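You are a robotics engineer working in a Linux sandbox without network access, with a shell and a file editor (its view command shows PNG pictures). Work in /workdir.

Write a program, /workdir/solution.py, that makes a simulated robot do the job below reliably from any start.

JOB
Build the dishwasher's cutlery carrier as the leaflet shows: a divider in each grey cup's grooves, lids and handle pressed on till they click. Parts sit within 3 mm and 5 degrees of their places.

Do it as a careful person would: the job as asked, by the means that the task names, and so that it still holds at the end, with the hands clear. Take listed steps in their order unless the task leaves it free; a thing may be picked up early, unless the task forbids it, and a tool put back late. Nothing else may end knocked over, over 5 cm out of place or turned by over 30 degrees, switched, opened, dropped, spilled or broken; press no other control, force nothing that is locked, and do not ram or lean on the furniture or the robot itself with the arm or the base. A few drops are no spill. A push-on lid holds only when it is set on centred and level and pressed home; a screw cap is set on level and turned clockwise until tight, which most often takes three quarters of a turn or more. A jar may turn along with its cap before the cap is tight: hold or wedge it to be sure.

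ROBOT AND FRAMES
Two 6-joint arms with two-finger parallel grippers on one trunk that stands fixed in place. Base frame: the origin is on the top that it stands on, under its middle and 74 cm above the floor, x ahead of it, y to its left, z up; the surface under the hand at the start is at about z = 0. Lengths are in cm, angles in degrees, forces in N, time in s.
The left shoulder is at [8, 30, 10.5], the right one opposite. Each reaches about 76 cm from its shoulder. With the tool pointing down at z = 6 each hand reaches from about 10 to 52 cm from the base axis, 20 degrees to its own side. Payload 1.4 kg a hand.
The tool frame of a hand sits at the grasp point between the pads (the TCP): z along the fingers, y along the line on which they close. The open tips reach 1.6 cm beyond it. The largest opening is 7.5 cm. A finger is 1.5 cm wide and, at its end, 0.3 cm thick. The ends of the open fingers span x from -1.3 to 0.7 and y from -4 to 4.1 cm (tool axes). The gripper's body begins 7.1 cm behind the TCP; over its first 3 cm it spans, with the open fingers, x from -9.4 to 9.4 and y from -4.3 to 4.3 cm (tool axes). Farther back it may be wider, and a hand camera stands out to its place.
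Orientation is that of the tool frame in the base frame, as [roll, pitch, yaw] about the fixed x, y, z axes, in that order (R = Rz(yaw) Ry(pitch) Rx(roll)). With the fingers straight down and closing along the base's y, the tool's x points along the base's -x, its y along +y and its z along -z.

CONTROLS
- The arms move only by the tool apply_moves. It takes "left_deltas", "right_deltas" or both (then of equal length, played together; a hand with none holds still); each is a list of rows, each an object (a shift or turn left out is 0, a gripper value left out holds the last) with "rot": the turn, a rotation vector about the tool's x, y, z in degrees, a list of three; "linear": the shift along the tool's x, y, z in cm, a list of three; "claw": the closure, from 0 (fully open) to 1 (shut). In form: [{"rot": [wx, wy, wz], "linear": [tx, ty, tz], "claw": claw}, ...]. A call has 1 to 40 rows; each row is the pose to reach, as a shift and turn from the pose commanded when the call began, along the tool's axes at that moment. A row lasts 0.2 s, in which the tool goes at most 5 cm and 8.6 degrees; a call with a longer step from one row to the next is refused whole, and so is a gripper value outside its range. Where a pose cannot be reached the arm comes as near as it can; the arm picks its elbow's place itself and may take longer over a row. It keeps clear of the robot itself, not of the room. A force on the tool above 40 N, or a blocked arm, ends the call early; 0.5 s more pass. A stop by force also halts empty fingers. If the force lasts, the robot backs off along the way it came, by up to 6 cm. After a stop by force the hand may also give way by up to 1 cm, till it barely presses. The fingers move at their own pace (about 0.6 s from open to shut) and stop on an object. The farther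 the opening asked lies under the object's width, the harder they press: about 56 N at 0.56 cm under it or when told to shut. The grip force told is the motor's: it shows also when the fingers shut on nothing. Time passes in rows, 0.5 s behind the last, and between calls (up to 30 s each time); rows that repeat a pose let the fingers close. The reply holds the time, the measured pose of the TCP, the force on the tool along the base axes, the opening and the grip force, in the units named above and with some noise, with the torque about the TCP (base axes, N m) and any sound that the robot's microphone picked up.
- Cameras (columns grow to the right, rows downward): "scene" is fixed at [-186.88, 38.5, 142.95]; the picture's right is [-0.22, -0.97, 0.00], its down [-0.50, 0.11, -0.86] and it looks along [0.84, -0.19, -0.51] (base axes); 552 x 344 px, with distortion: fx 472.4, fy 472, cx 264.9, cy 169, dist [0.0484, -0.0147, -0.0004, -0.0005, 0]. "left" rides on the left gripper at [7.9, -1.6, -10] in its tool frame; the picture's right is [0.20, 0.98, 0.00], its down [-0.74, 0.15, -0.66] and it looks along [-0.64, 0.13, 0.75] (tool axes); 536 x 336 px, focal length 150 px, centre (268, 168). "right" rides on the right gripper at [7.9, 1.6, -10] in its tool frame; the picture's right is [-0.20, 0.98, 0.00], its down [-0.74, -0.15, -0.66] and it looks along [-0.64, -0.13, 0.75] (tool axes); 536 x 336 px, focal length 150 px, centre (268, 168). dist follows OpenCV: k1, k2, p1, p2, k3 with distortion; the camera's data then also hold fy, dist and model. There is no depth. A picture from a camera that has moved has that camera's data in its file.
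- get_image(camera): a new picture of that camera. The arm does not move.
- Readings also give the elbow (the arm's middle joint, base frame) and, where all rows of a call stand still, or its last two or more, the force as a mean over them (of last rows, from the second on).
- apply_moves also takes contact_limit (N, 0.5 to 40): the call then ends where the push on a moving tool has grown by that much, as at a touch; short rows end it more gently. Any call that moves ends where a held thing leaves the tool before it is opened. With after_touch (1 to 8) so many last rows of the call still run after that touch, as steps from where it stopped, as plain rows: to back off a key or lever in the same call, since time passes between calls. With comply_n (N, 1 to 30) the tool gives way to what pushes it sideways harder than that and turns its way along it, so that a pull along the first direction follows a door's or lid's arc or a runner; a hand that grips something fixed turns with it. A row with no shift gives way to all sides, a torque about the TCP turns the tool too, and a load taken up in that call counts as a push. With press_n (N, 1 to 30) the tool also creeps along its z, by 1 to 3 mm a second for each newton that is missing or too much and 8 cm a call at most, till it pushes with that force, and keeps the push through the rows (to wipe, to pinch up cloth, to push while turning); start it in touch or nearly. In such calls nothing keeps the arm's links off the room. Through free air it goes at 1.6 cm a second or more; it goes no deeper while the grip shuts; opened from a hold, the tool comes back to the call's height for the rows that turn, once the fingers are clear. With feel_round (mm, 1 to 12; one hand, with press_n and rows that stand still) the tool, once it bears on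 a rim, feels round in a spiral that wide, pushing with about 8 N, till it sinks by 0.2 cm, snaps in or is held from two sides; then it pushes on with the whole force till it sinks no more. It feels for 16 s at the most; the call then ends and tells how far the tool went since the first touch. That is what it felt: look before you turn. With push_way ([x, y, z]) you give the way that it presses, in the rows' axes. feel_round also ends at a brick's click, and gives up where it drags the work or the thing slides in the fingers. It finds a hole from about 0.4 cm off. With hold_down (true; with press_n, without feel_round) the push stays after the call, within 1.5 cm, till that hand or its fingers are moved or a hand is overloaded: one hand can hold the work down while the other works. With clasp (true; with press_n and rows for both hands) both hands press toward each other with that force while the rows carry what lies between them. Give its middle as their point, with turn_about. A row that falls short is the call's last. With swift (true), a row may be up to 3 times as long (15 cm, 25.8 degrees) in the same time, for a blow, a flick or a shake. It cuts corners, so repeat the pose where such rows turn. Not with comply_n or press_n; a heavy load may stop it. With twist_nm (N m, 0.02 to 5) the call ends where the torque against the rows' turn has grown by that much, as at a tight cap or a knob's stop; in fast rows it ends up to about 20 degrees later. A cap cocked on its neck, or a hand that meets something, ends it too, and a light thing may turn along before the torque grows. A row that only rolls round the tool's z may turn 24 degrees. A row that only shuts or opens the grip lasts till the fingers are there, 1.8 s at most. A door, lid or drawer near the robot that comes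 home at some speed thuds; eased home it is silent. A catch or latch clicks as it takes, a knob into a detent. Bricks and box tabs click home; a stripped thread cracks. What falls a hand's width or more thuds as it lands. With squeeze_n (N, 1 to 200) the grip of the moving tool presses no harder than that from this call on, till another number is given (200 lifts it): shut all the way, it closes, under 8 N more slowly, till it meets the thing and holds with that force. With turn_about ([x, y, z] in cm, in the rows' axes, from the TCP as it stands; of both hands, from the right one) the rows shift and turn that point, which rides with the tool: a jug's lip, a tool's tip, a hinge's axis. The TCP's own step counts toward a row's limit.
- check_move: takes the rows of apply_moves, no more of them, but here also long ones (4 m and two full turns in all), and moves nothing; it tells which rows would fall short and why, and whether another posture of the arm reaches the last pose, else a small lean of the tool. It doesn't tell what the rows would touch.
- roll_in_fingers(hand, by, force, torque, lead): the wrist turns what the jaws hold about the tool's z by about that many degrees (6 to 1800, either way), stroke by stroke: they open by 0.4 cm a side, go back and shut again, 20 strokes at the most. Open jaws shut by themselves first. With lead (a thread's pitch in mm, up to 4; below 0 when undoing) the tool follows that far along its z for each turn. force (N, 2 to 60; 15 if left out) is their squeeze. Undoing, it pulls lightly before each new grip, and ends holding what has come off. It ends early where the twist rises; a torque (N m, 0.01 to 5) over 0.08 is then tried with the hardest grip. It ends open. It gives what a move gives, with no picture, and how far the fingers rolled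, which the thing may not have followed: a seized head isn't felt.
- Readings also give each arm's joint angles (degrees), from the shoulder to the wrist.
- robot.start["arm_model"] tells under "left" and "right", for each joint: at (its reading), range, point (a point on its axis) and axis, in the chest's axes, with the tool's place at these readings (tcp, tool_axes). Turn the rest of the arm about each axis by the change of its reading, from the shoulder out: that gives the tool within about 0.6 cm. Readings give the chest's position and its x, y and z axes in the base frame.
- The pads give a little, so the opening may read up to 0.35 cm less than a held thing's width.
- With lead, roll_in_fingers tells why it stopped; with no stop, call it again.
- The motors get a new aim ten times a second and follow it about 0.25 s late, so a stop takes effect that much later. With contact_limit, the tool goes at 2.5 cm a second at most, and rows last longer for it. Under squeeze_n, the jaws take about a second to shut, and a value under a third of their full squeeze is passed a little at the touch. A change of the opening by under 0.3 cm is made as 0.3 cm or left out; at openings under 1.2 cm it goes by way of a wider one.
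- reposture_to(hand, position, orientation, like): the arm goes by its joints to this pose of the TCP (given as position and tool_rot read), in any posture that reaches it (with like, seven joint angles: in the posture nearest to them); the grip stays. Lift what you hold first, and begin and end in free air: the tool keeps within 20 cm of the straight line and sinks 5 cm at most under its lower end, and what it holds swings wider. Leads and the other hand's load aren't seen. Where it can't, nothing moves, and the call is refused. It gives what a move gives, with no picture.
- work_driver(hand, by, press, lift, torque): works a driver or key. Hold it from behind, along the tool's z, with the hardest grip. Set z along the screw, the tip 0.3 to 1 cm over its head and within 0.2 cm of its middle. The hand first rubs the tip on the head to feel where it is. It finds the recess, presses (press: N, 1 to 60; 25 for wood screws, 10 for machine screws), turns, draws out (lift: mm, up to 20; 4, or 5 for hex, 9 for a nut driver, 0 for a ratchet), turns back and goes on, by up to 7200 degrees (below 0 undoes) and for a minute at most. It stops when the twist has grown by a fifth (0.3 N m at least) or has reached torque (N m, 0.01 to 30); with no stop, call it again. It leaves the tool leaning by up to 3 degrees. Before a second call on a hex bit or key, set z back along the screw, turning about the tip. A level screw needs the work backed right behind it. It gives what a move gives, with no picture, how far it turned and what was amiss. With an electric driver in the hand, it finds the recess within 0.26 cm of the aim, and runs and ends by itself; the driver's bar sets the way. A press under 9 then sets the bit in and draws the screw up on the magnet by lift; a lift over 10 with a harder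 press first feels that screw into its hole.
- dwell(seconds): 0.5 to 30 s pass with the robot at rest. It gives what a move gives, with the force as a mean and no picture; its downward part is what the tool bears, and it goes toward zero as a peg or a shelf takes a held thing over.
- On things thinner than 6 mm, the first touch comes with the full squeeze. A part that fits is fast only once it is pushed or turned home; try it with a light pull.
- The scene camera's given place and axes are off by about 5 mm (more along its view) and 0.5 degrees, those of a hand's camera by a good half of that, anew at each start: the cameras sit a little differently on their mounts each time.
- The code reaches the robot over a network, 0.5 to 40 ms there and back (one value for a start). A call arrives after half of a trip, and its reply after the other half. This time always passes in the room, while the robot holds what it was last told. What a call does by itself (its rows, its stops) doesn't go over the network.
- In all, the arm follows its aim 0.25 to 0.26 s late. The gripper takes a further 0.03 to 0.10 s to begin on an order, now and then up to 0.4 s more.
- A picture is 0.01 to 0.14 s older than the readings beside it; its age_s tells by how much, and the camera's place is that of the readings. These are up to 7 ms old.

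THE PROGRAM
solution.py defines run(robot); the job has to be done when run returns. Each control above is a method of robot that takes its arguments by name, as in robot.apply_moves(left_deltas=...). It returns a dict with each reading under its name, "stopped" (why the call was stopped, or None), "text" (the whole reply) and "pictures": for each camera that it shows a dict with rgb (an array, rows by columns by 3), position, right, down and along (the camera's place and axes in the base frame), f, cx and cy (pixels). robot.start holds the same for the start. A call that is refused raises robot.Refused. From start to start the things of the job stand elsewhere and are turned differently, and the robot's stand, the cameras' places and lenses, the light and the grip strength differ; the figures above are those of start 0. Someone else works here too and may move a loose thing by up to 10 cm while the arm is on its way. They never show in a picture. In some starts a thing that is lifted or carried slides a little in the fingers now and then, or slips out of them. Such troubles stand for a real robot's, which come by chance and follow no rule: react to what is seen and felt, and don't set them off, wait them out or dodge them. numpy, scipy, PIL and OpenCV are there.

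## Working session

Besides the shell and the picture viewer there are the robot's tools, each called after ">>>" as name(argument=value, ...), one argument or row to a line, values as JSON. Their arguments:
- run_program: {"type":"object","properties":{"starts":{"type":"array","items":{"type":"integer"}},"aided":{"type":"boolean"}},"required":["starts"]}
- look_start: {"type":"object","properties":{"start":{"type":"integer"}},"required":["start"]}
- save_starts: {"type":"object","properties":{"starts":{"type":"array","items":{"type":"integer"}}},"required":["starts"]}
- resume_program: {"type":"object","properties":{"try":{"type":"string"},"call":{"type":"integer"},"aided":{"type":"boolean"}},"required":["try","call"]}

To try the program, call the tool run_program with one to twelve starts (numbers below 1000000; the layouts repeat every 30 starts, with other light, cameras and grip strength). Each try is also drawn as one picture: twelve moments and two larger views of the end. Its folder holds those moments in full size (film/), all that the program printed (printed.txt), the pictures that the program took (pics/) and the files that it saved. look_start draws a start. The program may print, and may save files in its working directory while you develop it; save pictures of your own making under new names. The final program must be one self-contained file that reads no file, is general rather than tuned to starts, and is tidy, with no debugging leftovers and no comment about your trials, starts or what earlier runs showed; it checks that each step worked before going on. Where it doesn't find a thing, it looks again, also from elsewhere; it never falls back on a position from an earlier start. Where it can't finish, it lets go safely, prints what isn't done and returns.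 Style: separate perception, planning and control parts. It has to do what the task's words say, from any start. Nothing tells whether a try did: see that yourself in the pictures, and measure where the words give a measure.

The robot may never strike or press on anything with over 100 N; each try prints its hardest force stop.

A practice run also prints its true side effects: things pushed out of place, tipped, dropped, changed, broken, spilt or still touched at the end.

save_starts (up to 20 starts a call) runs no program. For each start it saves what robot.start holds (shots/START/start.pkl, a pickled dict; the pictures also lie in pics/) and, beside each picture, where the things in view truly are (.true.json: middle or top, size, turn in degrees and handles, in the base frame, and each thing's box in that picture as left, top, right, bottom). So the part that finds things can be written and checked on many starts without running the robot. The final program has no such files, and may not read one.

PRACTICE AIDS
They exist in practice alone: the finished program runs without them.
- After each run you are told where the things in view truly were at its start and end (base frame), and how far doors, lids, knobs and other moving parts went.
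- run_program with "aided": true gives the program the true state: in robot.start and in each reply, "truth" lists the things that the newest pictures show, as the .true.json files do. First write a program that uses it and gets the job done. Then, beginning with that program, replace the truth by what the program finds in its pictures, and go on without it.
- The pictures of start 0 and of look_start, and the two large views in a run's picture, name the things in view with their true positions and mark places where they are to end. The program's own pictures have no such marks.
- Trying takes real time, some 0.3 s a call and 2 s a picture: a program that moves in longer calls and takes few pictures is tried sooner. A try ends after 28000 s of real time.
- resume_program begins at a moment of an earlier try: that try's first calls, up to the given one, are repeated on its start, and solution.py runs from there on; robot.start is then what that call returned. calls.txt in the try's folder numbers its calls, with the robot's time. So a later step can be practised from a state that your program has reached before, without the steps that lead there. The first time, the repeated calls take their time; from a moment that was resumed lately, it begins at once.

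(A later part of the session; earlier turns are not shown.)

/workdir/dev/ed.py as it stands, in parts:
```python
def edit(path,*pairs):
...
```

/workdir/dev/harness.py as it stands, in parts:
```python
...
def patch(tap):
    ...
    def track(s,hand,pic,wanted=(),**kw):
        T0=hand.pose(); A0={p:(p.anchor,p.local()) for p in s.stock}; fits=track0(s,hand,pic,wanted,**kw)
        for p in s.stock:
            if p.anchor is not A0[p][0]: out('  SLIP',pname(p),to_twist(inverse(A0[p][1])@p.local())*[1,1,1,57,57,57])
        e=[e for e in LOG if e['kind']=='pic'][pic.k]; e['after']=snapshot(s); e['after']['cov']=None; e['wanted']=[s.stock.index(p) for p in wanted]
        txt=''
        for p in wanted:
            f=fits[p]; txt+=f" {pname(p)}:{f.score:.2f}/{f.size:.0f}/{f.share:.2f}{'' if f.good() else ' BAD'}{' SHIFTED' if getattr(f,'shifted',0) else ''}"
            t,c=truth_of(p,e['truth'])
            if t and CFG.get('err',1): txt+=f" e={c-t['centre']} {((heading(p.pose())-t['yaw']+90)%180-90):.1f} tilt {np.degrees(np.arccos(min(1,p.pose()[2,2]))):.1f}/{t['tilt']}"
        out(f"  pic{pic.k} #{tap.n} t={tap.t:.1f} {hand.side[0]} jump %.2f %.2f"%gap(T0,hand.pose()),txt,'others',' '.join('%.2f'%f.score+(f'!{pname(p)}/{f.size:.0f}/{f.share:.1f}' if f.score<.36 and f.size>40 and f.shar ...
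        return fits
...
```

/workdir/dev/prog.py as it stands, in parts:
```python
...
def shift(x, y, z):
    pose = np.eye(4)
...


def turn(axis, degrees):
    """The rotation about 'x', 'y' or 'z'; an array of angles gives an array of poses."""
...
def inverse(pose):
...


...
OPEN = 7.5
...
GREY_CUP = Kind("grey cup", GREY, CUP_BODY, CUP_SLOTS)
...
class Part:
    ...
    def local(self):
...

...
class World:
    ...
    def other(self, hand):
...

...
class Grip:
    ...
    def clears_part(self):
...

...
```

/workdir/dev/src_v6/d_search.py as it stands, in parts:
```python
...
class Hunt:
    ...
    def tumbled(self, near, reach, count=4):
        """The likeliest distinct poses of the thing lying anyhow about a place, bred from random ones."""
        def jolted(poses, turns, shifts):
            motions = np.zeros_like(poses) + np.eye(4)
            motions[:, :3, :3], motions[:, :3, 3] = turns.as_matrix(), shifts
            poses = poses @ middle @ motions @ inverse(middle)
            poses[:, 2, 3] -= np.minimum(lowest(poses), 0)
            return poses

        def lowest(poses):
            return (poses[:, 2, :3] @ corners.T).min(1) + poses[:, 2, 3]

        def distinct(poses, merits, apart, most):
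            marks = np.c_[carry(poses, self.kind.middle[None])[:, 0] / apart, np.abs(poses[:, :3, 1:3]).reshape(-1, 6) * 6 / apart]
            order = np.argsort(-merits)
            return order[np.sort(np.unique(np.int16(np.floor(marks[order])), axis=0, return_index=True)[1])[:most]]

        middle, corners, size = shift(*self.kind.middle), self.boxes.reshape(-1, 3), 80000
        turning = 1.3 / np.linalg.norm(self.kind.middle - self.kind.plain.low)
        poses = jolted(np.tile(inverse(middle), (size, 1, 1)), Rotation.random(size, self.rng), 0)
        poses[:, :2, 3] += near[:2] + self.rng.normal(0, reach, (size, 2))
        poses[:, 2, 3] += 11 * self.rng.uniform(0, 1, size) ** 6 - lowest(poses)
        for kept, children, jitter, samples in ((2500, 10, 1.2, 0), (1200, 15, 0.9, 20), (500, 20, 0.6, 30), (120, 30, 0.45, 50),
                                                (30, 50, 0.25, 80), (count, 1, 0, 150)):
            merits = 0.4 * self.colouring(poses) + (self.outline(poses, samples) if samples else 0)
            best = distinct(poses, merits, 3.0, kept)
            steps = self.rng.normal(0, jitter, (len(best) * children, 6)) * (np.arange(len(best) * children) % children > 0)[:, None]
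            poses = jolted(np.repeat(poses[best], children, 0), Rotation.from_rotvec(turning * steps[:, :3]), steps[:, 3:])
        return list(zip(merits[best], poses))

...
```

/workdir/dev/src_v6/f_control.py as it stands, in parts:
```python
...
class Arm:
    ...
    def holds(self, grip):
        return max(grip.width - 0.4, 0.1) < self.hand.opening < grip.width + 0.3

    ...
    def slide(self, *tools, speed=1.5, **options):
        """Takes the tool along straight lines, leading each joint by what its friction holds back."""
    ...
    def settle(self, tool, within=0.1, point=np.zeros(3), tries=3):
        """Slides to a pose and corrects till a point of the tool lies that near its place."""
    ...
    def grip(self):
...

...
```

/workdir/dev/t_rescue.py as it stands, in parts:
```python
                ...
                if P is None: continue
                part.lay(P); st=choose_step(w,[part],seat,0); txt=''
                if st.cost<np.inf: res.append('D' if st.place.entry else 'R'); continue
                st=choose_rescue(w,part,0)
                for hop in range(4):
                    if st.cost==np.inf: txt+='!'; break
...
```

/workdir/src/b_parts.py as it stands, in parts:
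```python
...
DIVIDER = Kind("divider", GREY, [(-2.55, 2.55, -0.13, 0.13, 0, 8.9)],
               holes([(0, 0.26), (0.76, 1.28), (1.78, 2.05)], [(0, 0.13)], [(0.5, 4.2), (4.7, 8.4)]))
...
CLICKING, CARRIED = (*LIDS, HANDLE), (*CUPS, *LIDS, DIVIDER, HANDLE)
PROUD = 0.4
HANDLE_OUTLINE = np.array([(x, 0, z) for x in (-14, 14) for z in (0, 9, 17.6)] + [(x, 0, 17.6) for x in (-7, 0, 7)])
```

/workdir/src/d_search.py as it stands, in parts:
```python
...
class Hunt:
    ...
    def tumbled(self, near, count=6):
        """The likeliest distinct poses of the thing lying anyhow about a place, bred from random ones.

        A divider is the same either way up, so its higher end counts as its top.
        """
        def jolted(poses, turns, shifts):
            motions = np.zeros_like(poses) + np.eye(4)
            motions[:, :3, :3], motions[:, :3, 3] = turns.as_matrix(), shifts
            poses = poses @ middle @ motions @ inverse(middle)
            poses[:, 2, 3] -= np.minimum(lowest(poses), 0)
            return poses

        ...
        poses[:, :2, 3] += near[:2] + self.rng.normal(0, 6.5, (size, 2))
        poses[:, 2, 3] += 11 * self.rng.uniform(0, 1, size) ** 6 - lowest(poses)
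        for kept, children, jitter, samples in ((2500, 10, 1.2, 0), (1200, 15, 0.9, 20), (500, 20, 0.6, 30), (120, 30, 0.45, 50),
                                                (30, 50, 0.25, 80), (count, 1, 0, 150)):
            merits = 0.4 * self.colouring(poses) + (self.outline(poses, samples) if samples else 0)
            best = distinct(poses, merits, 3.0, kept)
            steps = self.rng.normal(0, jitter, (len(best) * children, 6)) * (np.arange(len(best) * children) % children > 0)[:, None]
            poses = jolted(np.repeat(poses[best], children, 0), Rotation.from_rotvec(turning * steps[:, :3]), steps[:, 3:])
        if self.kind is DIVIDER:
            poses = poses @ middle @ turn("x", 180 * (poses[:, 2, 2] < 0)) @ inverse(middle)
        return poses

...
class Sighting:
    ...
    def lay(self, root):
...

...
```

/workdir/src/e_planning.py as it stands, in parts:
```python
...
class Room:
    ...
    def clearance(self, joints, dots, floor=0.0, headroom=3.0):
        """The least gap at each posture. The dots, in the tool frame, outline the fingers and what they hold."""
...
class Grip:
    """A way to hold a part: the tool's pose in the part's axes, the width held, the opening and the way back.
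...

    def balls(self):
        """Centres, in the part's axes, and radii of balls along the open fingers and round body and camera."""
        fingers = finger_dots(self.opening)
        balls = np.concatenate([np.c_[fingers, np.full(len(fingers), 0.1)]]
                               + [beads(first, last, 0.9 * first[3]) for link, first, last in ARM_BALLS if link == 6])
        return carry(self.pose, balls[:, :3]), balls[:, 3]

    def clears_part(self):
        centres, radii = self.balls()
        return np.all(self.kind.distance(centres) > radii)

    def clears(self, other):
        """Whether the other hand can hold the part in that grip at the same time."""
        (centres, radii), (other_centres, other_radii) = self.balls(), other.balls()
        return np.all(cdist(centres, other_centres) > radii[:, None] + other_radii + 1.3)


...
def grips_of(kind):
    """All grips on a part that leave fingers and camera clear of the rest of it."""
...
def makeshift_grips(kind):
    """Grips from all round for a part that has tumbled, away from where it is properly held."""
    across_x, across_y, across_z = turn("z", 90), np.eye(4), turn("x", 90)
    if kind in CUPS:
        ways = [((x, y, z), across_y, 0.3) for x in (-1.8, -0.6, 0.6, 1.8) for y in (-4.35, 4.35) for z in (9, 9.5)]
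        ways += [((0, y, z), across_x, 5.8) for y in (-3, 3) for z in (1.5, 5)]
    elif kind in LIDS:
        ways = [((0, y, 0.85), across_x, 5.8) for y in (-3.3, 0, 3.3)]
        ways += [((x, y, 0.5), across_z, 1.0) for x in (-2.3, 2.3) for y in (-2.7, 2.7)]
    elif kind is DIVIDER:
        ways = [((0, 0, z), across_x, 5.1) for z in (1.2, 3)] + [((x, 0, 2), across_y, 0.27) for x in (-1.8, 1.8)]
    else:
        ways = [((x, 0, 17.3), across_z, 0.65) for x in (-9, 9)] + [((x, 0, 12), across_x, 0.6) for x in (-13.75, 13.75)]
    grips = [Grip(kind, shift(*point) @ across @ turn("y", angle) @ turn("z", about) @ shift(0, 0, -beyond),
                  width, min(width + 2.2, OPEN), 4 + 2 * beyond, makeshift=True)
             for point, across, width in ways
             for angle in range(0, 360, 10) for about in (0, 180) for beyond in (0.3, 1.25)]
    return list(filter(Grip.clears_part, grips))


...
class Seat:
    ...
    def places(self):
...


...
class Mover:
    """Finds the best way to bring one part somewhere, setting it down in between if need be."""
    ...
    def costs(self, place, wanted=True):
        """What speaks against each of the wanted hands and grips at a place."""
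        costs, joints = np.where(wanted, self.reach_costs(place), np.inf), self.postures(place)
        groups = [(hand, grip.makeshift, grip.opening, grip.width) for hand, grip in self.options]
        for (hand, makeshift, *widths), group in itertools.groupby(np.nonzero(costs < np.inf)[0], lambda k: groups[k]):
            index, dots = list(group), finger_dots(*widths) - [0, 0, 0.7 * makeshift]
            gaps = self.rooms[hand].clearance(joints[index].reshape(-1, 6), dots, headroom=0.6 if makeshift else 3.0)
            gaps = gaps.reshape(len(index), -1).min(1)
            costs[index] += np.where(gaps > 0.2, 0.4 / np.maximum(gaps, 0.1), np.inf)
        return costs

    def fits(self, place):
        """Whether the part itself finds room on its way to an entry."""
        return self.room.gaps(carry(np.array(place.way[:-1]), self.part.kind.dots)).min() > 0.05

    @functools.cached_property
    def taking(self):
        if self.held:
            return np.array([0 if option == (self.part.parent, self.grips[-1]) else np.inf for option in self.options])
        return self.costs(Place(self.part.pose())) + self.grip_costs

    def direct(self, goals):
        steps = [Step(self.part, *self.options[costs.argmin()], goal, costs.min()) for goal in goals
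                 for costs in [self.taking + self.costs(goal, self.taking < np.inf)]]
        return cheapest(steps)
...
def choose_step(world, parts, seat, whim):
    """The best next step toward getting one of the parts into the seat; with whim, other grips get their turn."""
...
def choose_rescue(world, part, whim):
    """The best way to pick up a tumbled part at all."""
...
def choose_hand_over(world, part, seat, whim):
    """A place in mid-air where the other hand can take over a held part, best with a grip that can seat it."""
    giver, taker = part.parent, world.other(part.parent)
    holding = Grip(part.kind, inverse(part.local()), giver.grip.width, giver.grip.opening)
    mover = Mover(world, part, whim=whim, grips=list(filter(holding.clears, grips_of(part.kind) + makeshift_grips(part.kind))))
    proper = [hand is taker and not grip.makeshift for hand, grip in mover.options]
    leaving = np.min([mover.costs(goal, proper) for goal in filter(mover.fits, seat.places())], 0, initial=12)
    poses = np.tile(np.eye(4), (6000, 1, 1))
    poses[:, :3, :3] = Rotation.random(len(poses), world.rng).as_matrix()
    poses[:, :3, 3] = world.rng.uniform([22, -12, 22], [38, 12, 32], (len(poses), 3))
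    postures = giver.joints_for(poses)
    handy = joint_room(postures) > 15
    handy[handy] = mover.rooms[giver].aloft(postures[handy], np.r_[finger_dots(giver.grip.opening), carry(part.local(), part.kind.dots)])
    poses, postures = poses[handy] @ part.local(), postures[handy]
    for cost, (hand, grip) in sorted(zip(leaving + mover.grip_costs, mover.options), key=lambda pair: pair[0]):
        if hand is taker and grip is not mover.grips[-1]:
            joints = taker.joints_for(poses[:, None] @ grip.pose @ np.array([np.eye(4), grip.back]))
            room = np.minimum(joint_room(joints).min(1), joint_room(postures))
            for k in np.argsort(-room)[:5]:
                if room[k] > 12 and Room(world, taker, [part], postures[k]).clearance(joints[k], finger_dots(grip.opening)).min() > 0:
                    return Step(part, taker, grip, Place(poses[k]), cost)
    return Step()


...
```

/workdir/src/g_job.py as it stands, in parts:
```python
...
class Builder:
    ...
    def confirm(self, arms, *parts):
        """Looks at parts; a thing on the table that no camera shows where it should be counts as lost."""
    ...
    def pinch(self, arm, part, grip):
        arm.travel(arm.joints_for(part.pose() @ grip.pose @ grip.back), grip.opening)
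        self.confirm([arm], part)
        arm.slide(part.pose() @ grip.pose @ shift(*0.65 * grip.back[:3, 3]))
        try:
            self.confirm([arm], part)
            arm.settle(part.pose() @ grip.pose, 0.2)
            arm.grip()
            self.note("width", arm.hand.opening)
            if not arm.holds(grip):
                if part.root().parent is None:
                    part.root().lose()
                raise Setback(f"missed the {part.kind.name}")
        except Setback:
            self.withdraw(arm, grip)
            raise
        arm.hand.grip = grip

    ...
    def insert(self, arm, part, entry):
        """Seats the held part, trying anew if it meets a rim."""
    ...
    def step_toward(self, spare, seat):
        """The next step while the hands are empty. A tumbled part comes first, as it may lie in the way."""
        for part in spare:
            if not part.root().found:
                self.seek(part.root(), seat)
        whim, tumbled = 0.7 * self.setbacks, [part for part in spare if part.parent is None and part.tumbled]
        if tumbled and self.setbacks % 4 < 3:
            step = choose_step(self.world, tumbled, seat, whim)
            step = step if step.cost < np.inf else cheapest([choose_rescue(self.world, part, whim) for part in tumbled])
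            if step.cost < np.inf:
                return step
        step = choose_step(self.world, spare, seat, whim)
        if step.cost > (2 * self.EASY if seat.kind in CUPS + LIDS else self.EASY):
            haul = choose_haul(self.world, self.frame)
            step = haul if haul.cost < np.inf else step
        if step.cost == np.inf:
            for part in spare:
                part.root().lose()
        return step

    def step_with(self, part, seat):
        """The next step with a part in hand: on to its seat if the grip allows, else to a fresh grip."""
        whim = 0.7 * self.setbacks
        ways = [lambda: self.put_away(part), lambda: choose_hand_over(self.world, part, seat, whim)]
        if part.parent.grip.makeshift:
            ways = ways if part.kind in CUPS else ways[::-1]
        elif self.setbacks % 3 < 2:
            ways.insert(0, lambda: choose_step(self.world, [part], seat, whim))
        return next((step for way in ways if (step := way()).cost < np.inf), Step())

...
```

View /workdir/dev/m.png

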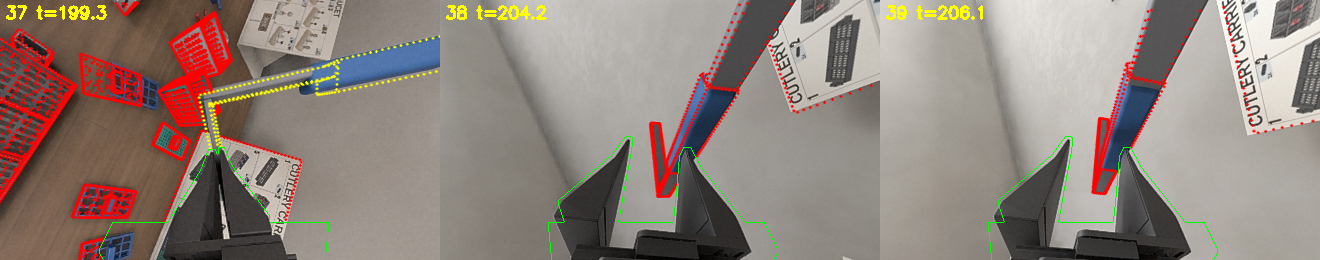

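```bash
cd /workdir/dev; cat > /tmp/e1.py <<'E'
import sys; sys.path.insert(0,'/workdir/dev')
from ed import edit
edit('src/f_control.py','max(grip.width - 0.4, 0.1)','max(0.85 * grip.width - 0.2, 0.1)')
edit('src/d_search.py','''        if self.kind is DIVIDER:
            poses = poses @ middle @ turn("x", 180 * (poses[:, 2, 2] < 0)) @ inverse(middle)
''','',('''bred from random ones.''','''        def jolted'''),'''bred from random ones."""
''')
edit('src/e_planning.py',
'''    def balls(self):''','''    @functools.cached_property
    def balls(self):''','np.full(len(fingers), 0.1)','np.full(len(fingers), 0.45 if self.makeshift else 0.1)',
'centres, radii = self.balls()','centres, radii = self.balls','self.balls(), other.balls()','self.balls, other.balls',
'other_radii + 1.3','other_radii + 1.0',
'for beyond in (0.3, 1.25)','for beyond in (0.2, 0.7)',
'min(width + 2.2, OPEN), 4 + 2 * beyond','min(width + 2.4, OPEN), 4 + 2 * beyond',
'[0, 0, 0.7 * makeshift]','[0, 0, 0.4 * makeshift]',
'clearance(joints[index].reshape(-1, 6), dots, headroom=0.6 if makeshift else 3.0)','clearance(joints[index].reshape(-1, 6), dots, *(-0.8, 0.6) * makeshift)',
'for y in (-4.35, 4.35) for z in (9, 9.5)]','for y in (-4.35, 4.35) for z in (9.2, 9.8)]',
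('''    giver, taker = part.parent, world.other(part.parent)
    holding''','''    poses = np.tile'''),
'''    giver, taker, proper = part.parent, world.other(part.parent), grips_of(part.kind)
    holding = Grip(part.kind, inverse(part.local()), giver.grip.width, giver.grip.opening)
    mover = Mover(world, part)
    leaving = np.min([mover.costs(goal) for goal in filter(mover.fits, seat.places())], 0, initial=np.inf) + mover.grip_costs
    seating = {hand: [(cost, grip) for cost, (own, grip) in zip(leaving, mover.options)
                      if own is hand and grip in proper and cost < np.inf] for hand in (giver, taker)}
    offers = seating[taker] + [(20 + grip.cost, grip) for grip in proper if giver.grip.makeshift]
    offers += [(10 + grip.cost, grip) for grip in proper + makeshift_grips(part.kind)
               if any(grip.clears(back) for _, back in seating[giver])]
''',
('''    for cost, (hand, grip) in sorted(zip(leaving''','''            joints = taker'''),
'''    for cost, grip in sorted(offers, key=lambda offer: offer[0] + world.rng.uniform(0, whim)):
        if holding.clears(grip):
''',
'''best with a grip that can seat it."""''','''with a grip that can seat it.

    Failing that, it takes the part so that it can give it back with such a grip, or at least put it away.
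    """''')
edit('src/g_job.py',
'''        self.confirm([arm], part)
        arm.slide(part.pose() @ grip.pose @ shift(*0.65 * grip.back[:3, 3]))
''','''        self.confirm([arm], part)
        if np.linalg.norm((inverse(arm.hand.pose()) @ part.pose() @ grip.pose @ grip.back)[:2, 3]) > 0.9:
            arm.slide(part.pose() @ grip.pose @ grip.back)
            self.confirm([arm], part)
        arm.slide(part.pose() @ grip.pose @ shift(*0.65 * grip.back[:3, 3]))
''',
'arm.settle(part.pose() @ grip.pose, 0.2)','arm.settle(part.pose() @ grip.pose, 0.2, tries=1 if grip.makeshift else 3)',
('''        whim, tumbled = 0.7''','''        step = choose_step(self.world, spare'''),
'''        whim, tumbled = 0.7 * self.setbacks, [part for part in spare if part.parent is None and part.tumbled]
        for part in tumbled if self.setbacks % 4 < 3 else ():
            step = self.step_up(part, seat, whim)
            if step.cost < np.inf:
                return step
''',
'''    def step_with(self''','''    def step_up(self, part, seat, whim):
        """The step that picks up a tumbled part. A divider is the same either way up, so either end may be its top."""
        steps = []
        for pose in [part.pose()] + [part.pose() @ UPENDED] * (part.kind is DIVIDER):
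            part.lay(pose)
            step = choose_step(self.world, [part], seat, whim)
            steps.append((step if step.cost < np.inf else choose_rescue(self.world, part, whim), pose))
        step, pose = min(steps, key=lambda pair: pair[0].cost)
        part.lay(pose)
        return step

    def step_with(self''')
edit('src/b_parts.py','PROUD = 0.4\n','PROUD = 0.4\nUPENDED = shift(0, 0, DIVIDER.plain.high[2]) @ turn("x", 180)\n')
edit('dev/harness.py','            f=fits[p]; txt','            if p not in fits: continue\n            f=fits[p]; txt')
edit('dev/t_rescue.py',"part.lay(P); st=choose_step(w,[part],seat,0); txt=''\n                if st.cost<np.inf:","part.lay(P); st=b.step_up(part,seat,0); txt=''\n                if st.place:","                st=choose_rescue(w,part,0)\n","")
E
python3 /tmp/e1.py; python3 build.py; python3 t_rescue.py "[('grey cup',[('y',90),('x',90)]),('handle',[('x',90)])]" & python3 t_rescue.py "[('divider',[('x',90),('y',90)]),('slotted lid',[('x',180),('x',158),('y',131)])]"; wait
```

```text
divider ('x', 90) rmlsD ! lmrsD ! ! rmlsD rmlsD lmrsD ! ! lmrsD lmrsD rmlsD rmlsD lmrsD lmrsD 1.4s
grey cup ('y', 90) ! lmP ! ! ! ! ! ! ! ! ! ! rmP ! ! lmP 3.0s
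divider ('y', 90) lmrsD rmlsD lmrsD lmrsD rmlsD lmrsD rmlsD ! rmlsD rmlsD ! rmlsD rmlsD lmrsD rmlsD lmrsD 1.6s
slotted lid ('x', 180) lmrsD lmrsD lmrsD rmlsD rmlsD rmlsD rmlsD lmrsD rmlsD rmlsD ! lmrsD lmrsD rmlsD rmlsD rmlsD 4.8s
slotted lid ('x', 158) rmlsD rmlsD rmlsD lmrsD lmrsD lmrsD rmlsD lmrsD lmrsD lmrsD lmrsD rmlsD lmrsD lmrsD rmlsD rmlsD 4.9s
grey cup ('x', 90) rmlsD rmlsD rmlsD rmlsD rmlsD lmrsD rmlsD rmlsD lmrsD rmlsD lmrmlsD rmP rmlsD lmrsD lmrsD rmlsD 11.5s
handle ('x', 90) lmrsD lmrsD rmlsD lmrsD rmlsD rmlsD rmlsD lmrsD lmrsD lmrsD lmrsD rmlsD lmrsD rmlsD lmrsD lmrsD 1.8s
slotted lid ('y', 131) rmlmrsD lmrmlsD lmrmlsD lmrmlsD rmlmrsD lmrmlsD ! ! lmrmlsD ! lmrmlsD lmrmlsD ! lmrmlsD lmrmlsD rmlmrsD 6.8s
```

```bash
cd /workdir/dev; cat > /tmp/t.py <<'E'
import sys; sys.path.insert(0,'/workdir/dev')
from harness import *
# cup on its wide side, +x down; table at x=2.9
for x in (0,0.6,1.2,1.8):
  for z in (9.2,9.6,10.0):
    row=[]
    for about in (0,180):
      for a in range(0,360,5):
        g=Grip(GREY_CUP,shift(x,4.35,z)@turn('y',a)@turn('z',about)@shift(0,0,-.2),.3,2.7,makeshift=True); d=g.pose[:3,2]
        if d[0]<.3 or not g.clears_part(): continue
        c,r=g.balls; head=(2.9-c[:,0]-r)[r>1].min(); tip=10-c[r<1][:,2].min()
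        if head>.3: row.append('%.0f%s h%.1f t%.1f'%(np.degrees(np.arccos(d[0])),'u' if g.pose[0,0]<0 else 'd',head,tip))
    print(x,z,' | '.join(row))
E
python3 /tmp/t.py
```

```text
0 9.2 45u h1.1 t2.2
0 9.6 40u h2.1 t1.7 | 45u h1.1 t1.8
0 10.0 30u h4.0 t1.2 | 35u h3.0 t1.3 | 40u h2.1 t1.3 | 45u h1.1 t1.4
0.6 9.2 40u h1.5 t2.1 | 45u h0.5 t2.2
0.6 9.6 30u h3.4 t1.6 | 35u h2.4 t1.7 | 40u h1.5 t1.7 | 45u h0.5 t1.8
0.6 10.0 25u h4.3 t1.2 | 30u h3.4 t1.2 | 35u h2.4 t1.3 | 40u h1.5 t1.3 | 45u h0.5 t1.4
1.2 9.2 
1.2 9.6 
1.2 10.0 
1.8 9.2 
1.8 9.6 
1.8 10.0 
```

```bash
cd /workdir; wc -l src/*.py; cat solution.py; cat dev/build.py; cat src/a_geometry.py src/b_parts.py
```

```text
   233 src/a_geometry.py
   150 src/b_parts.py
   528 src/c_perception.py
   243 src/d_search.py
   496 src/e_planning.py
   150 src/f_control.py
   422 src/g_job.py
  2222 total
import sys; sys.path.insert(0,'/workdir/dev')
from drops import *
CFG['calls']=1
def run(robot): guarded(quick,robot)
import glob
def build(out='/workdir/dev/prog.py'):
    open(out,'w').write(''.join(open(f).read() for f in sorted(glob.glob('/workdir/src/*.py'))).rstrip()+'\n')
if __name__=='__main__': build()
"""Builds the dishwasher's cutlery carrier: cups, dividers, lids and handle, in the leaflet's order.

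Lengths are in cm and angles in degrees, unless a name says otherwise. A pose is a 4 x 4 matrix.
A twist is a small motion: a shift, then a rotation vector in radians.
"""
import contextlib
import functools
import itertools

import cv2
import numpy as np
from scipy.linalg import block_diag
from scipy.spatial import cKDTree
from scipy.spatial.distance import cdist
from scipy.spatial.transform import Rotation


class Setback(Exception):
    """A step did not work out; the job looks again and goes on from what it sees."""


# ======================================================================================
# Geometry
# ======================================================================================

def shift(x, y, z):
    pose = np.eye(4)
    pose[:3, 3] = x, y, z
    return pose


def turn(axis, degrees):
    """The rotation about 'x', 'y' or 'z'; an array of angles gives an array of poses."""
    angle = np.radians(degrees)
    i, j = {"x": (1, 2), "y": (2, 0), "z": (0, 1)}[axis]
    pose = np.zeros(np.shape(angle) + (4, 4)) + np.eye(4)
    pose[..., i, i] = pose[..., j, j] = np.cos(angle)
    pose[..., j, i] = np.sin(angle)
    pose[..., i, j] = -np.sin(angle)
    return pose


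def inverse(pose):
    result = np.zeros_like(pose)
    result[..., :3, :3] = np.swapaxes(pose[..., :3, :3], -1, -2)
    result[..., :3, 3:] = -result[..., :3, :3] @ pose[..., :3, 3:]
    result[..., 3, 3] = 1
    return result


def carry(pose, points):
    return points @ np.swapaxes(pose[..., :3, :3], -1, -2) + pose[..., None, :3, 3]


def from_twist(twist):
    pose = shift(*twist[:3])
    pose[:3, :3] = cv2.Rodrigues(np.array(twist[3:], float))[0]
    return pose


def to_twist(pose):
    return np.r_[pose[:3, 3], Rotation.from_matrix(pose[:3, :3]).as_rotvec()]


def adjoint(pose):
    """Turns a twist in the pose's own axes into one in its parent's axes."""
    x, y, z = pose[:3, 3]
    result = np.zeros((6, 6))
    result[:3, :3] = result[3:, 3:] = pose[:3, :3]
    result[:3, 3:] = np.array([[0, -z, y], [z, 0, -x], [-y, x, 0]]) @ pose[:3, :3]
    return result


def spread(*sigmas, about=np.eye(4)):
    """The covariance of a twist, from three deviations in cm and three in degrees along a pose's axes."""
    return adjoint(about) * np.r_[sigmas[:3], np.radians(sigmas[3:])] ** 2 @ adjoint(about).T


def gap(a, b):
    """The distance and the angle between two poses."""
    twist = to_twist(inverse(a) @ b)
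    return np.linalg.norm(twist[:3]), np.degrees(np.linalg.norm(twist[3:]))


def heading(pose):
    return np.degrees(np.arctan2(pose[1, 0], pose[0, 0]))


def on_table(x, y, yaw):
    """A level pose at the table's height; arrays of the three give an array of poses."""
    pose = turn("z", yaw)
    pose[..., 0, 3], pose[..., 1, 3] = x, y
    return pose


def pointing_down(position, yaw=0.0, pitch=0.0):
    """A tool pose whose camera faces along yaw, the fingers leaning that way by pitch."""
    return shift(*position) @ turn("z", yaw) @ turn("y", 180 - pitch)


def raised(pose, height):
    return shift(0, 0, height) @ pose


def between(a, b, share):
    return a @ from_twist(share * to_twist(inverse(a) @ b))


def beads(start, end, step):
    count = int(np.ceil(np.linalg.norm(np.subtract(end, start)[:3]) / step)) + 1
    return np.linspace(start, end, count)


# ======================================================================================
# The robot's build
# ======================================================================================

SIDES = {"left": 1, "right": -1}
JOINT_LOW = np.array([-148.0, -88, 2, -88, 2, -118])
JOINT_HIGH = np.array([173.0, 118, 175, 88, 178, 118])
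UPPER_ARM, FOREARM, WRIST_LINK = 26.4, np.array([24.5, 0, 6.0]), 7.4
TOOL = shift(16.63, 0, -4.4) @ turn("y", 90)
OPEN = 7.5


def arm_base(sign):
    return shift(6, 30 * sign, 10.49)


def link_frames(sign, joints):
    """The frames of the six joints and of the tool, for one posture or an array of them."""
    q = np.moveaxis(joints, -1, 0)
    steps = [turn("z", -sign * q[0]),
             shift(2, 0, 0) @ turn("y", q[1]),
             shift(0, 0, UPPER_ARM) @ turn("y", q[2] - 90),
             shift(*FOREARM) @ turn("y", q[3]),
             shift(WRIST_LINK, 0, 0) @ turn("z", sign * (q[4] - 90)),
             turn("x", -sign * q[5]),
             TOOL]
    return list(itertools.accumulate(steps, np.matmul, initial=arm_base(sign)))[1:]


def joint_axes(sign, frames):
    """Each joint's twist per radian, as columns, in the base frame."""
    columns = [(-sign, 2), (1, 1), (1, 1), (1, 1), (sign, 2), (-sign, 0)]
    axes = np.stack([way * f[..., :3, k] for (way, k), f in zip(columns, frames)], -2)
    origins = np.stack([f[..., :3, 3] for f in frames[:6]], -2)
    return np.swapaxes(np.concatenate([np.cross(origins, axes), axes], -1), -1, -2)


def solve_joints(sign, tool):
    """The elbow-up posture that gives a tool pose (or an array of them); NaN beyond reach."""
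    wrist = inverse(arm_base(sign)) @ tool @ inverse(TOOL)
    x, y, z = np.moveaxis(wrist[..., :3, 3], -1, 0)
    azimuth = np.degrees(np.arctan2(y, x))
    local = turn("z", -azimuth) @ wrist
    side = np.degrees(np.arcsin(np.clip(local[..., 1, 0], -1, 1)))
    pitch = (np.degrees(np.arctan2(-local[..., 2, 0], local[..., 0, 0])) + 90) % 360 - 90
    rest = turn("z", -side) @ turn("y", -pitch) @ local
    roll = np.degrees(np.arctan2(rest[..., 2, 1], rest[..., 1, 1]))
    out = np.hypot(x, y) - 2 - WRIST_LINK * np.cos(np.radians(pitch))
    up = z + WRIST_LINK * np.sin(np.radians(pitch))
    span, fore = np.hypot(out, up), np.linalg.norm(FOREARM)
    with np.errstate(invalid="ignore"):
        at_elbow = np.arccos((UPPER_ARM ** 2 + fore ** 2 - span ** 2) / (2 * UPPER_ARM * fore))
        at_shoulder = np.arccos((UPPER_ARM ** 2 + span ** 2 - fore ** 2) / (2 * UPPER_ARM * span))
    shoulder = np.degrees(np.arctan2(out, up) - at_shoulder)
    elbow = 180 - np.degrees(at_elbow - np.arctan2(FOREARM[2], FOREARM[0]))
    return np.stack([-sign * azimuth, shoulder, elbow, pitch - shoulder - elbow + 90,
                     90 + sign * side, -sign * roll], -1)


def joint_room(joints):
    """Degrees left to the nearest joint limit."""
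    return np.nan_to_num(np.minimum(joints - JOINT_LOW, JOINT_HIGH - joints).min(-1), nan=-99)


def gravity_torques(sign, frames):
    """What the links' weight puts on each joint, in N m."""
    masses = [(1, (0, 0, 13), 1.4), (2, (12, 0, 5), 1.0), (3, (5, 0, 2), 0.45),
              (4, (0, 0, 0), 0.4), (5, (7, 0, 0), 0.7)]
    axes = joint_axes(sign, frames)
    torques = 0
    for link, centre, mass in masses:
        x, y = np.moveaxis((frames[link] @ np.r_[centre, 1])[..., :2, None], -2, 0)
        rise = axes[..., 2, :] + axes[..., 3, :] * y - axes[..., 4, :] * x
        torques = torques - 0.098 * mass * rise * (np.arange(6) <= link)
    return torques


def camera_mount(sign):
    pose = shift(7.92, -1.64 * sign, -10.02)
    axes = [[0.2035 * sign, 0.979, 0], [-0.7385, 0.1535 * sign, -0.6566], [-0.643, 0.1337 * sign, 0.7542]]
    pose[:3, :3] = Rotation.from_matrix(np.transpose(axes)).as_matrix()
    return pose


# A finger's corners in the tool frame; y counts outward from its gripping face.
FINGER = np.array([[0.75, 0, 1.4], [0.75, 0.25, 1.4], [-0.5, 0, 1.6], [-0.5, 0.25, 1.6],
                   [0.8, 0, -1.3], [0.8, 0.75, -1.3], [-2.4, 0, -1.3], [-2.4, 0.75, -1.3],
                   [0.8, 0, -5.6], [0.8, 2.45, -5.6], [-5.8, 0, -5.6], [-5.8, 2.5, -5.6]])

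# The outline of the open right hand as its camera sees it: line ends in the tool frame.
HAND_OUTLINE = np.array([
    [-5.20, 6.43, -6.10, 0.73, 6.22, -6.27], [0.80, 6.17, -5.54, 0.83, 4.52, -1.64],
    [0.83, 4.40, -1.23, 0.83, 3.98, 1.07], [-4.53, 3.81, -5.17, -0.26, 3.65, 0.97],
    [0.69, -6.02, -6.82, 0.67, -6.03, -5.08], [0.69, -5.98, -4.89, 0.68, -4.48, -1.25],
    [0.70, -4.38, -0.83, 0.76, -3.95, 1.13], [-4.14, -3.68, -3.78, -0.40, -3.63, 1.14],
    [-0.02, 2.99, -7.10, -0.04, 0.16, -7.12], [0.48, -0.46, -6.35, 0.46, -1.54, -6.32],
    [-4.02, 2.76, -10.17, -4.02, 2.83, -9.19], [-4.05, -2.87, -10.15, -4.03, -2.91, -9.01],
]).reshape(-1, 2, 3)


def finger_corners(opening):
    return [(FINGER + [0, opening / 2, 0]) * [1, way, 1] for way in (1, -1)]


# Balls that enclose the arm: link, then x, y, z and radius of the first and the last ball of a row.
ARM_BALLS = [(1, (0, 0, 7, 5), (0, 0, 26.4, 4.8)), (2, (3, 0, 5, 4), (24.5, 0, 6, 4)),
             (3, (3, 0, 0, 4), (7.4, 0, 4, 4.5)), (5, (0, 0, 0, 3.8), (6, 0, 0, 3.5)),
             (6, (-7.8, -4.4, -7.6, 1.8), (-7.8, 4.4, -7.6, 1.8)),
             (6, (-4.4, -4.4, -7.6, 1.9), (-4.4, 4.4, -7.6, 1.9)),
             (6, (-0.8, -4.4, -7.6, 1.8), (-0.8, 4.4, -7.6, 1.8)),
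             (6, (1, 0, -12, 1.8), (6, 0, -11, 1.8)), (6, (8.5, -1.6, -10.7, 2), (8.5, 1.6, -10.7, 2))]


def arm_balls(frames):
    """Centres and radii of the balls round an arm, its fingers left out."""
    rows = [(link, beads(first, last, 0.9 * first[3])) for link, first, last in ARM_BALLS]
    return (np.concatenate([carry(frames[link], row[:, :3]) for link, row in rows], -2),
            np.concatenate([row[:, 3] for _, row in rows]))


# ======================================================================================
# The parts
# ======================================================================================

class Solid:
    """A shape that is symmetric in x and y, built by adding and cutting out boxes in turn.

    A box is (x0, x1, y0, y1, z0, z1, filled). The shape keeps points along its edges;
    their salience is the share of them that is worth looking for.
    """

    def __init__(self, boxes, spacing=0.3):
        mirrored = [(np.round([sorted((sx * b[0], sx * b[1])), sorted((sy * b[2], sy * b[3])), b[4:6]], 3), b[6])
                    for b in boxes for sx in (1, -1) for sy in (1, -1)]
        self.cuts = [np.unique([ends[axis] for ends, _ in mirrored]) for axis in range(3)]
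        self.filled = np.zeros([len(c) + 1 for c in self.cuts], bool)
        for ends, filled in mirrored:
            self.filled[tuple(slice(*np.searchsorted(c, e) + 1) for c, e in zip(self.cuts, ends))] = filled
        self.low, self.high = (np.array([c[end] for c in self.cuts]) for end in (0, -1))
        rows = np.concatenate([row for axis in range(3) for row in self._edges(axis, spacing)])
        self.points, self.along, self.outward = rows[:, :3], rows[:, 3:6], rows[:, 6:9]
        self.convex, self.salience = rows[:, 9] > 0, np.ones(len(rows))

    def _edges(self, a, spacing):
        """Yields rows of point, direction, outward signs and convexity for the edges along axis a."""
        b, c = (a + 1) % 3, (a + 2) % 3
        cells = self.filled.transpose(a, b, c).astype(int)
        codes = cells[:, :-1, :-1] + 2 * cells[:, 1:, :-1] + 4 * cells[:, :-1, 1:] + 8 * cells[:, 1:, 1:]
        corners = {1: (1, 1, 1), 2: (-1, 1, 1), 4: (1, -1, 1), 8: (-1, -1, 1),
                   14: (-1, -1, 0), 13: (1, -1, 0), 11: (-1, 1, 0), 7: (1, 1, 0)}
        for j, k in zip(*np.nonzero(np.isin(codes, list(corners)).any(0))):
            stop = 0
            for code, run in itertools.groupby(codes[:, j, k]):
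                start, stop = stop, stop + len(list(run))
                if code not in corners:
                    continue
                first, last = self.cuts[a][start - 1], self.cuts[a][stop - 1]
                if last - first > 0.32:
                    rows = np.zeros((max(1, round((last - first) / spacing)), 10))
                    rows[:, a] = first + (np.arange(len(rows)) + 0.5) / len(rows) * (last - first)
                    rows[:, [b, c, 3 + a]] = self.cuts[b][j], self.cuts[c][k], 1
                    rows[:, [6 + b, 6 + c, 9]] = corners[code]
                    yield rows

    def hides(self, eye, points):
        """Whether the shape lies between the eye and each point."""
        rays = points - eye
        rays[np.abs(rays) < 1e-9] = 1e-9
        ends = np.stack([self.low - eye, self.high - eye])[:, None] / rays
        near, far = np.maximum(ends.min(0).max(1), 0), np.minimum(ends.max(0).min(1), 1)
        hidden = np.zeros(len(points), bool)
        index = np.nonzero(near < far)[0]
        if len(index):
            rays = rays[index]
            steps = np.concatenate([(c - e) / r[:, None] for c, e, r in zip(self.cuts, eye, rays.T)], 1)
            steps = np.sort(np.clip(steps, near[index, None], far[index, None]), 1)
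            row, column = np.nonzero(np.diff(steps) > 1e-6)
            middles = eye + (steps[row, column] + steps[row, column + 1])[:, None] / 2 * rays[row]
            inside = self.filled[tuple(np.searchsorted(c, m) for c, m in zip(self.cuts, middles.T))]
            hidden[index[row[inside]]] = True
        return hidden


CUBE = np.array(list(itertools.product((-1, 1), repeat=3)))
WOOD, GREY, GREEN, BLUE = range(4)


class Kind:
    """A sort of thing: its plain body (boxes), the hue of each box and the openings that detail it.

    The roughness tells how far the true thing may differ from this shape.
    """

    def __init__(self, name, hues, body, details=(), spacing=0.3, roughness=0.02):
        self.name, self.rest, self.least_quality = name, np.eye(4), 0.2
        self.plain = Solid([box + (True,) for box in body], spacing)
        self.fine = Solid([box + (True,) for box in body] + list(details), spacing)
        self.fine.salience[cKDTree(self.plain.points).query(self.fine.points)[0] > 0.6 * spacing] = 0.3
        corners = np.reshape(body, (-1, 3, 2))
        self.box_middles, self.box_halves = corners.mean(2), np.diff(corners)[..., 0] / 2
        grids = [itertools.product(*(beads([a], [b], 1.5)[:, 0] for a, b in box)) for box in corners]
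        grid = np.array([point for grid in grids for point in grid])
        self.dots = np.unique(np.round(np.concatenate([grid, grid * [-1, -1, 1]]), 2), axis=0)
        self.middle = (self.plain.low + self.plain.high) / 2
        self.roughness = roughness ** 2 * spread(1, 1, 1, 4, 4, 4, about=shift(*self.middle))
        self.boxes = np.array([(middle + half * CUBE) * [way, way, 1]
                               for middle, half in zip(self.box_middles, self.box_halves) for way in (1, -1)])
        self.box_hues = np.repeat(np.broadcast_to(hues, len(body)), 2)

    def distance(self, points):
        """How far points in the thing's own axes are from its body; below zero inside it."""
        folded = np.c_[np.abs(points[:, :2]), points[:, 2]]
        beyond = np.abs(folded[:, None] - self.box_middles) - self.box_halves
        return (np.linalg.norm(np.maximum(beyond, 0), axis=2) + np.minimum(beyond.max(2), 0)).min(1)


def holes(xs, ys, zs):
    return [(*x, *y, *z, False) for x in xs for y in ys for z in zs]


def slots(middles, width):
    return [(m - width / 2, m + width / 2) for m in middles]


CUP_HEIGHT, CUP_FLOOR = 10.0, 0.3
CUP_BODY = [(2.6, 2.9, -4.5, 4.5, 0, 10), (-2.9, 2.9, 4.2, 4.5, 0, 10), (-2.9, 2.9, -4.5, 4.5, 0, 0.3)]
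CUP_SLOTS = (holes(slots((0, 1.04, 2.08), 0.4), [(4.2, 4.5)], [(1, 3.6), (4.2, 8.8)])
             + holes([(2.6, 2.9)], slots(0.975 * np.arange(0.5, 4), 0.4), [(1, 3.6), (4.2, 8.8)]))
LID_BODY = [(-2.9, 2.9, -4.5, 4.5, 0.7, 1), (-1.5, 1.5, -0.57, 0.57, 1, 2.6)]
LID_SKIRT = [(2.4, 2.55, 0, 4.15, 0, 0.7, True), (0, 2.55, 4.0, 4.15, 0, 0.7, True)]

GREY_CUP = Kind("grey cup", GREY, CUP_BODY, CUP_SLOTS)
GREEN_CUP = Kind("green cup", GREEN, CUP_BODY, CUP_SLOTS)
BLUE_LID = Kind("slotted lid", BLUE, LID_BODY,
                LID_SKIRT + holes([(0, 0.8), (1.13, 2.4)], [(0.17, 2.08), (2.42, 4)], [(0.7, 1)]))
GREEN_LID = Kind("mesh lid", GREEN, LID_BODY, LID_SKIRT)
DIVIDER = Kind("divider", GREY, [(-2.55, 2.55, -0.13, 0.13, 0, 8.9)],
               holes([(0, 0.26), (0.76, 1.28), (1.78, 2.05)], [(0, 0.13)], [(0.5, 4.2), (4.7, 8.4)]))
FRAME = Kind("frame", GREY,
             [(-12.5, 12.5, -4.85, 4.85, 0, 0.35), (-12.5, 12.5, 4.62, 4.85, 0, 2.85),
              (-0.1, 0.1, -4.85, 4.85, 0, 2.85), (6.1, 6.3, -4.85, 4.85, 0, 2.85),
              (12.3, 12.5, -4.85, 4.85, 0, 2.85), (13.0, 14.45, -1.43, 1.43, 0, 3.6)],
             holes([(k * 1.045 + 0.21, min(k * 1.045 + 0.84, 12.1)) for k in range(12)],
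                   [(0.2, 2.22), (2.62, 4.4)], [(0, 0.35)])
             + [(12.5, 14.8, 0, 1.2, 0, 0.35, True), (12.5, 13.0, 0, 0.8, 0, 2.5, True),
                (13.27, 14.2, 0, 1.18, 0.35, 3.6, False)])
HANDLE = Kind("handle", (GREY, GREY, BLUE),
              [(13.45, 14.05, -1, 1, 0, 17.6), (-14.05, 14.05, -1, 1, 16.95, 17.6), (-5.5, 5.5, -1.15, 1.15, 16.05, 17.75)])
DIVIDER_STAND = Kind("divider stand", WOOD,
                     [(-11.5, 11.5, -3, 3, 0, 1.2), (-3, 3, -0.6, 0.6, 0, 3), (4.8, 10.8, -0.6, 0.6, 0, 3)],
                     spacing=0.5, roughness=0.15)
HANDLE_STAND = Kind("handle stand", WOOD, [(-15, 15, -3, 3, 0, 1.2), (13, 14.5, -1.45, 1.45, 0, 3.4)],
                    spacing=0.5, roughness=0.12)
LEAFLET = Kind("leaflet", GREY, [(-21, 21, -0.1, 0.1, 0, 30)], spacing=1.0, roughness=0.4)
TRUNK = Kind("trunk", GREY, [(-5.5, 5.5, -5.5, 5.5, 0, 7), (-3.5, 3.5, -3.5, 3.5, 0, 12), (-2, 2, -2, 2, 0, 70)],
             spacing=3)
GRIPPER = Solid([(0, 1.6, 0, 0.8, -1.8, 1.4, True), (0, 3, 0, 2, -5.6, -1.8, True), (0, 6, 0, 4.5, -20, -5.6, True)], 3)

LEAFLET.rest, LEAFLET.least_quality, HANDLE.least_quality = turn("x", 30), 0.15, 0.11

CUPS, LIDS = (GREY_CUP, GREEN_CUP), (BLUE_LID, GREEN_LID)
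STAND_FLOOR, DIVIDER_PITCH = 1.2, 7.8
FRAME_FLOOR, FRAME_WALL, SOCKET_TOP, BAY_PITCH = 0.4, 2.85, 3.6, 6.2
LID_SKIRT_HEIGHT, GROOVE_DEPTH = 0.7, 8.65
CLICKING, CARRIED = (*LIDS, HANDLE), (*CUPS, *LIDS, DIVIDER, HANDLE)
PROUD = 0.4
UPENDED = shift(0, 0, DIVIDER.plain.high[2]) @ turn("x", 180)
HANDLE_OUTLINE = np.array([(x, 0, z) for x in (-14, 14) for z in (0, 9, 17.6)] + [(x, 0, 17.6) for x in (-7, 0, 7)])
```

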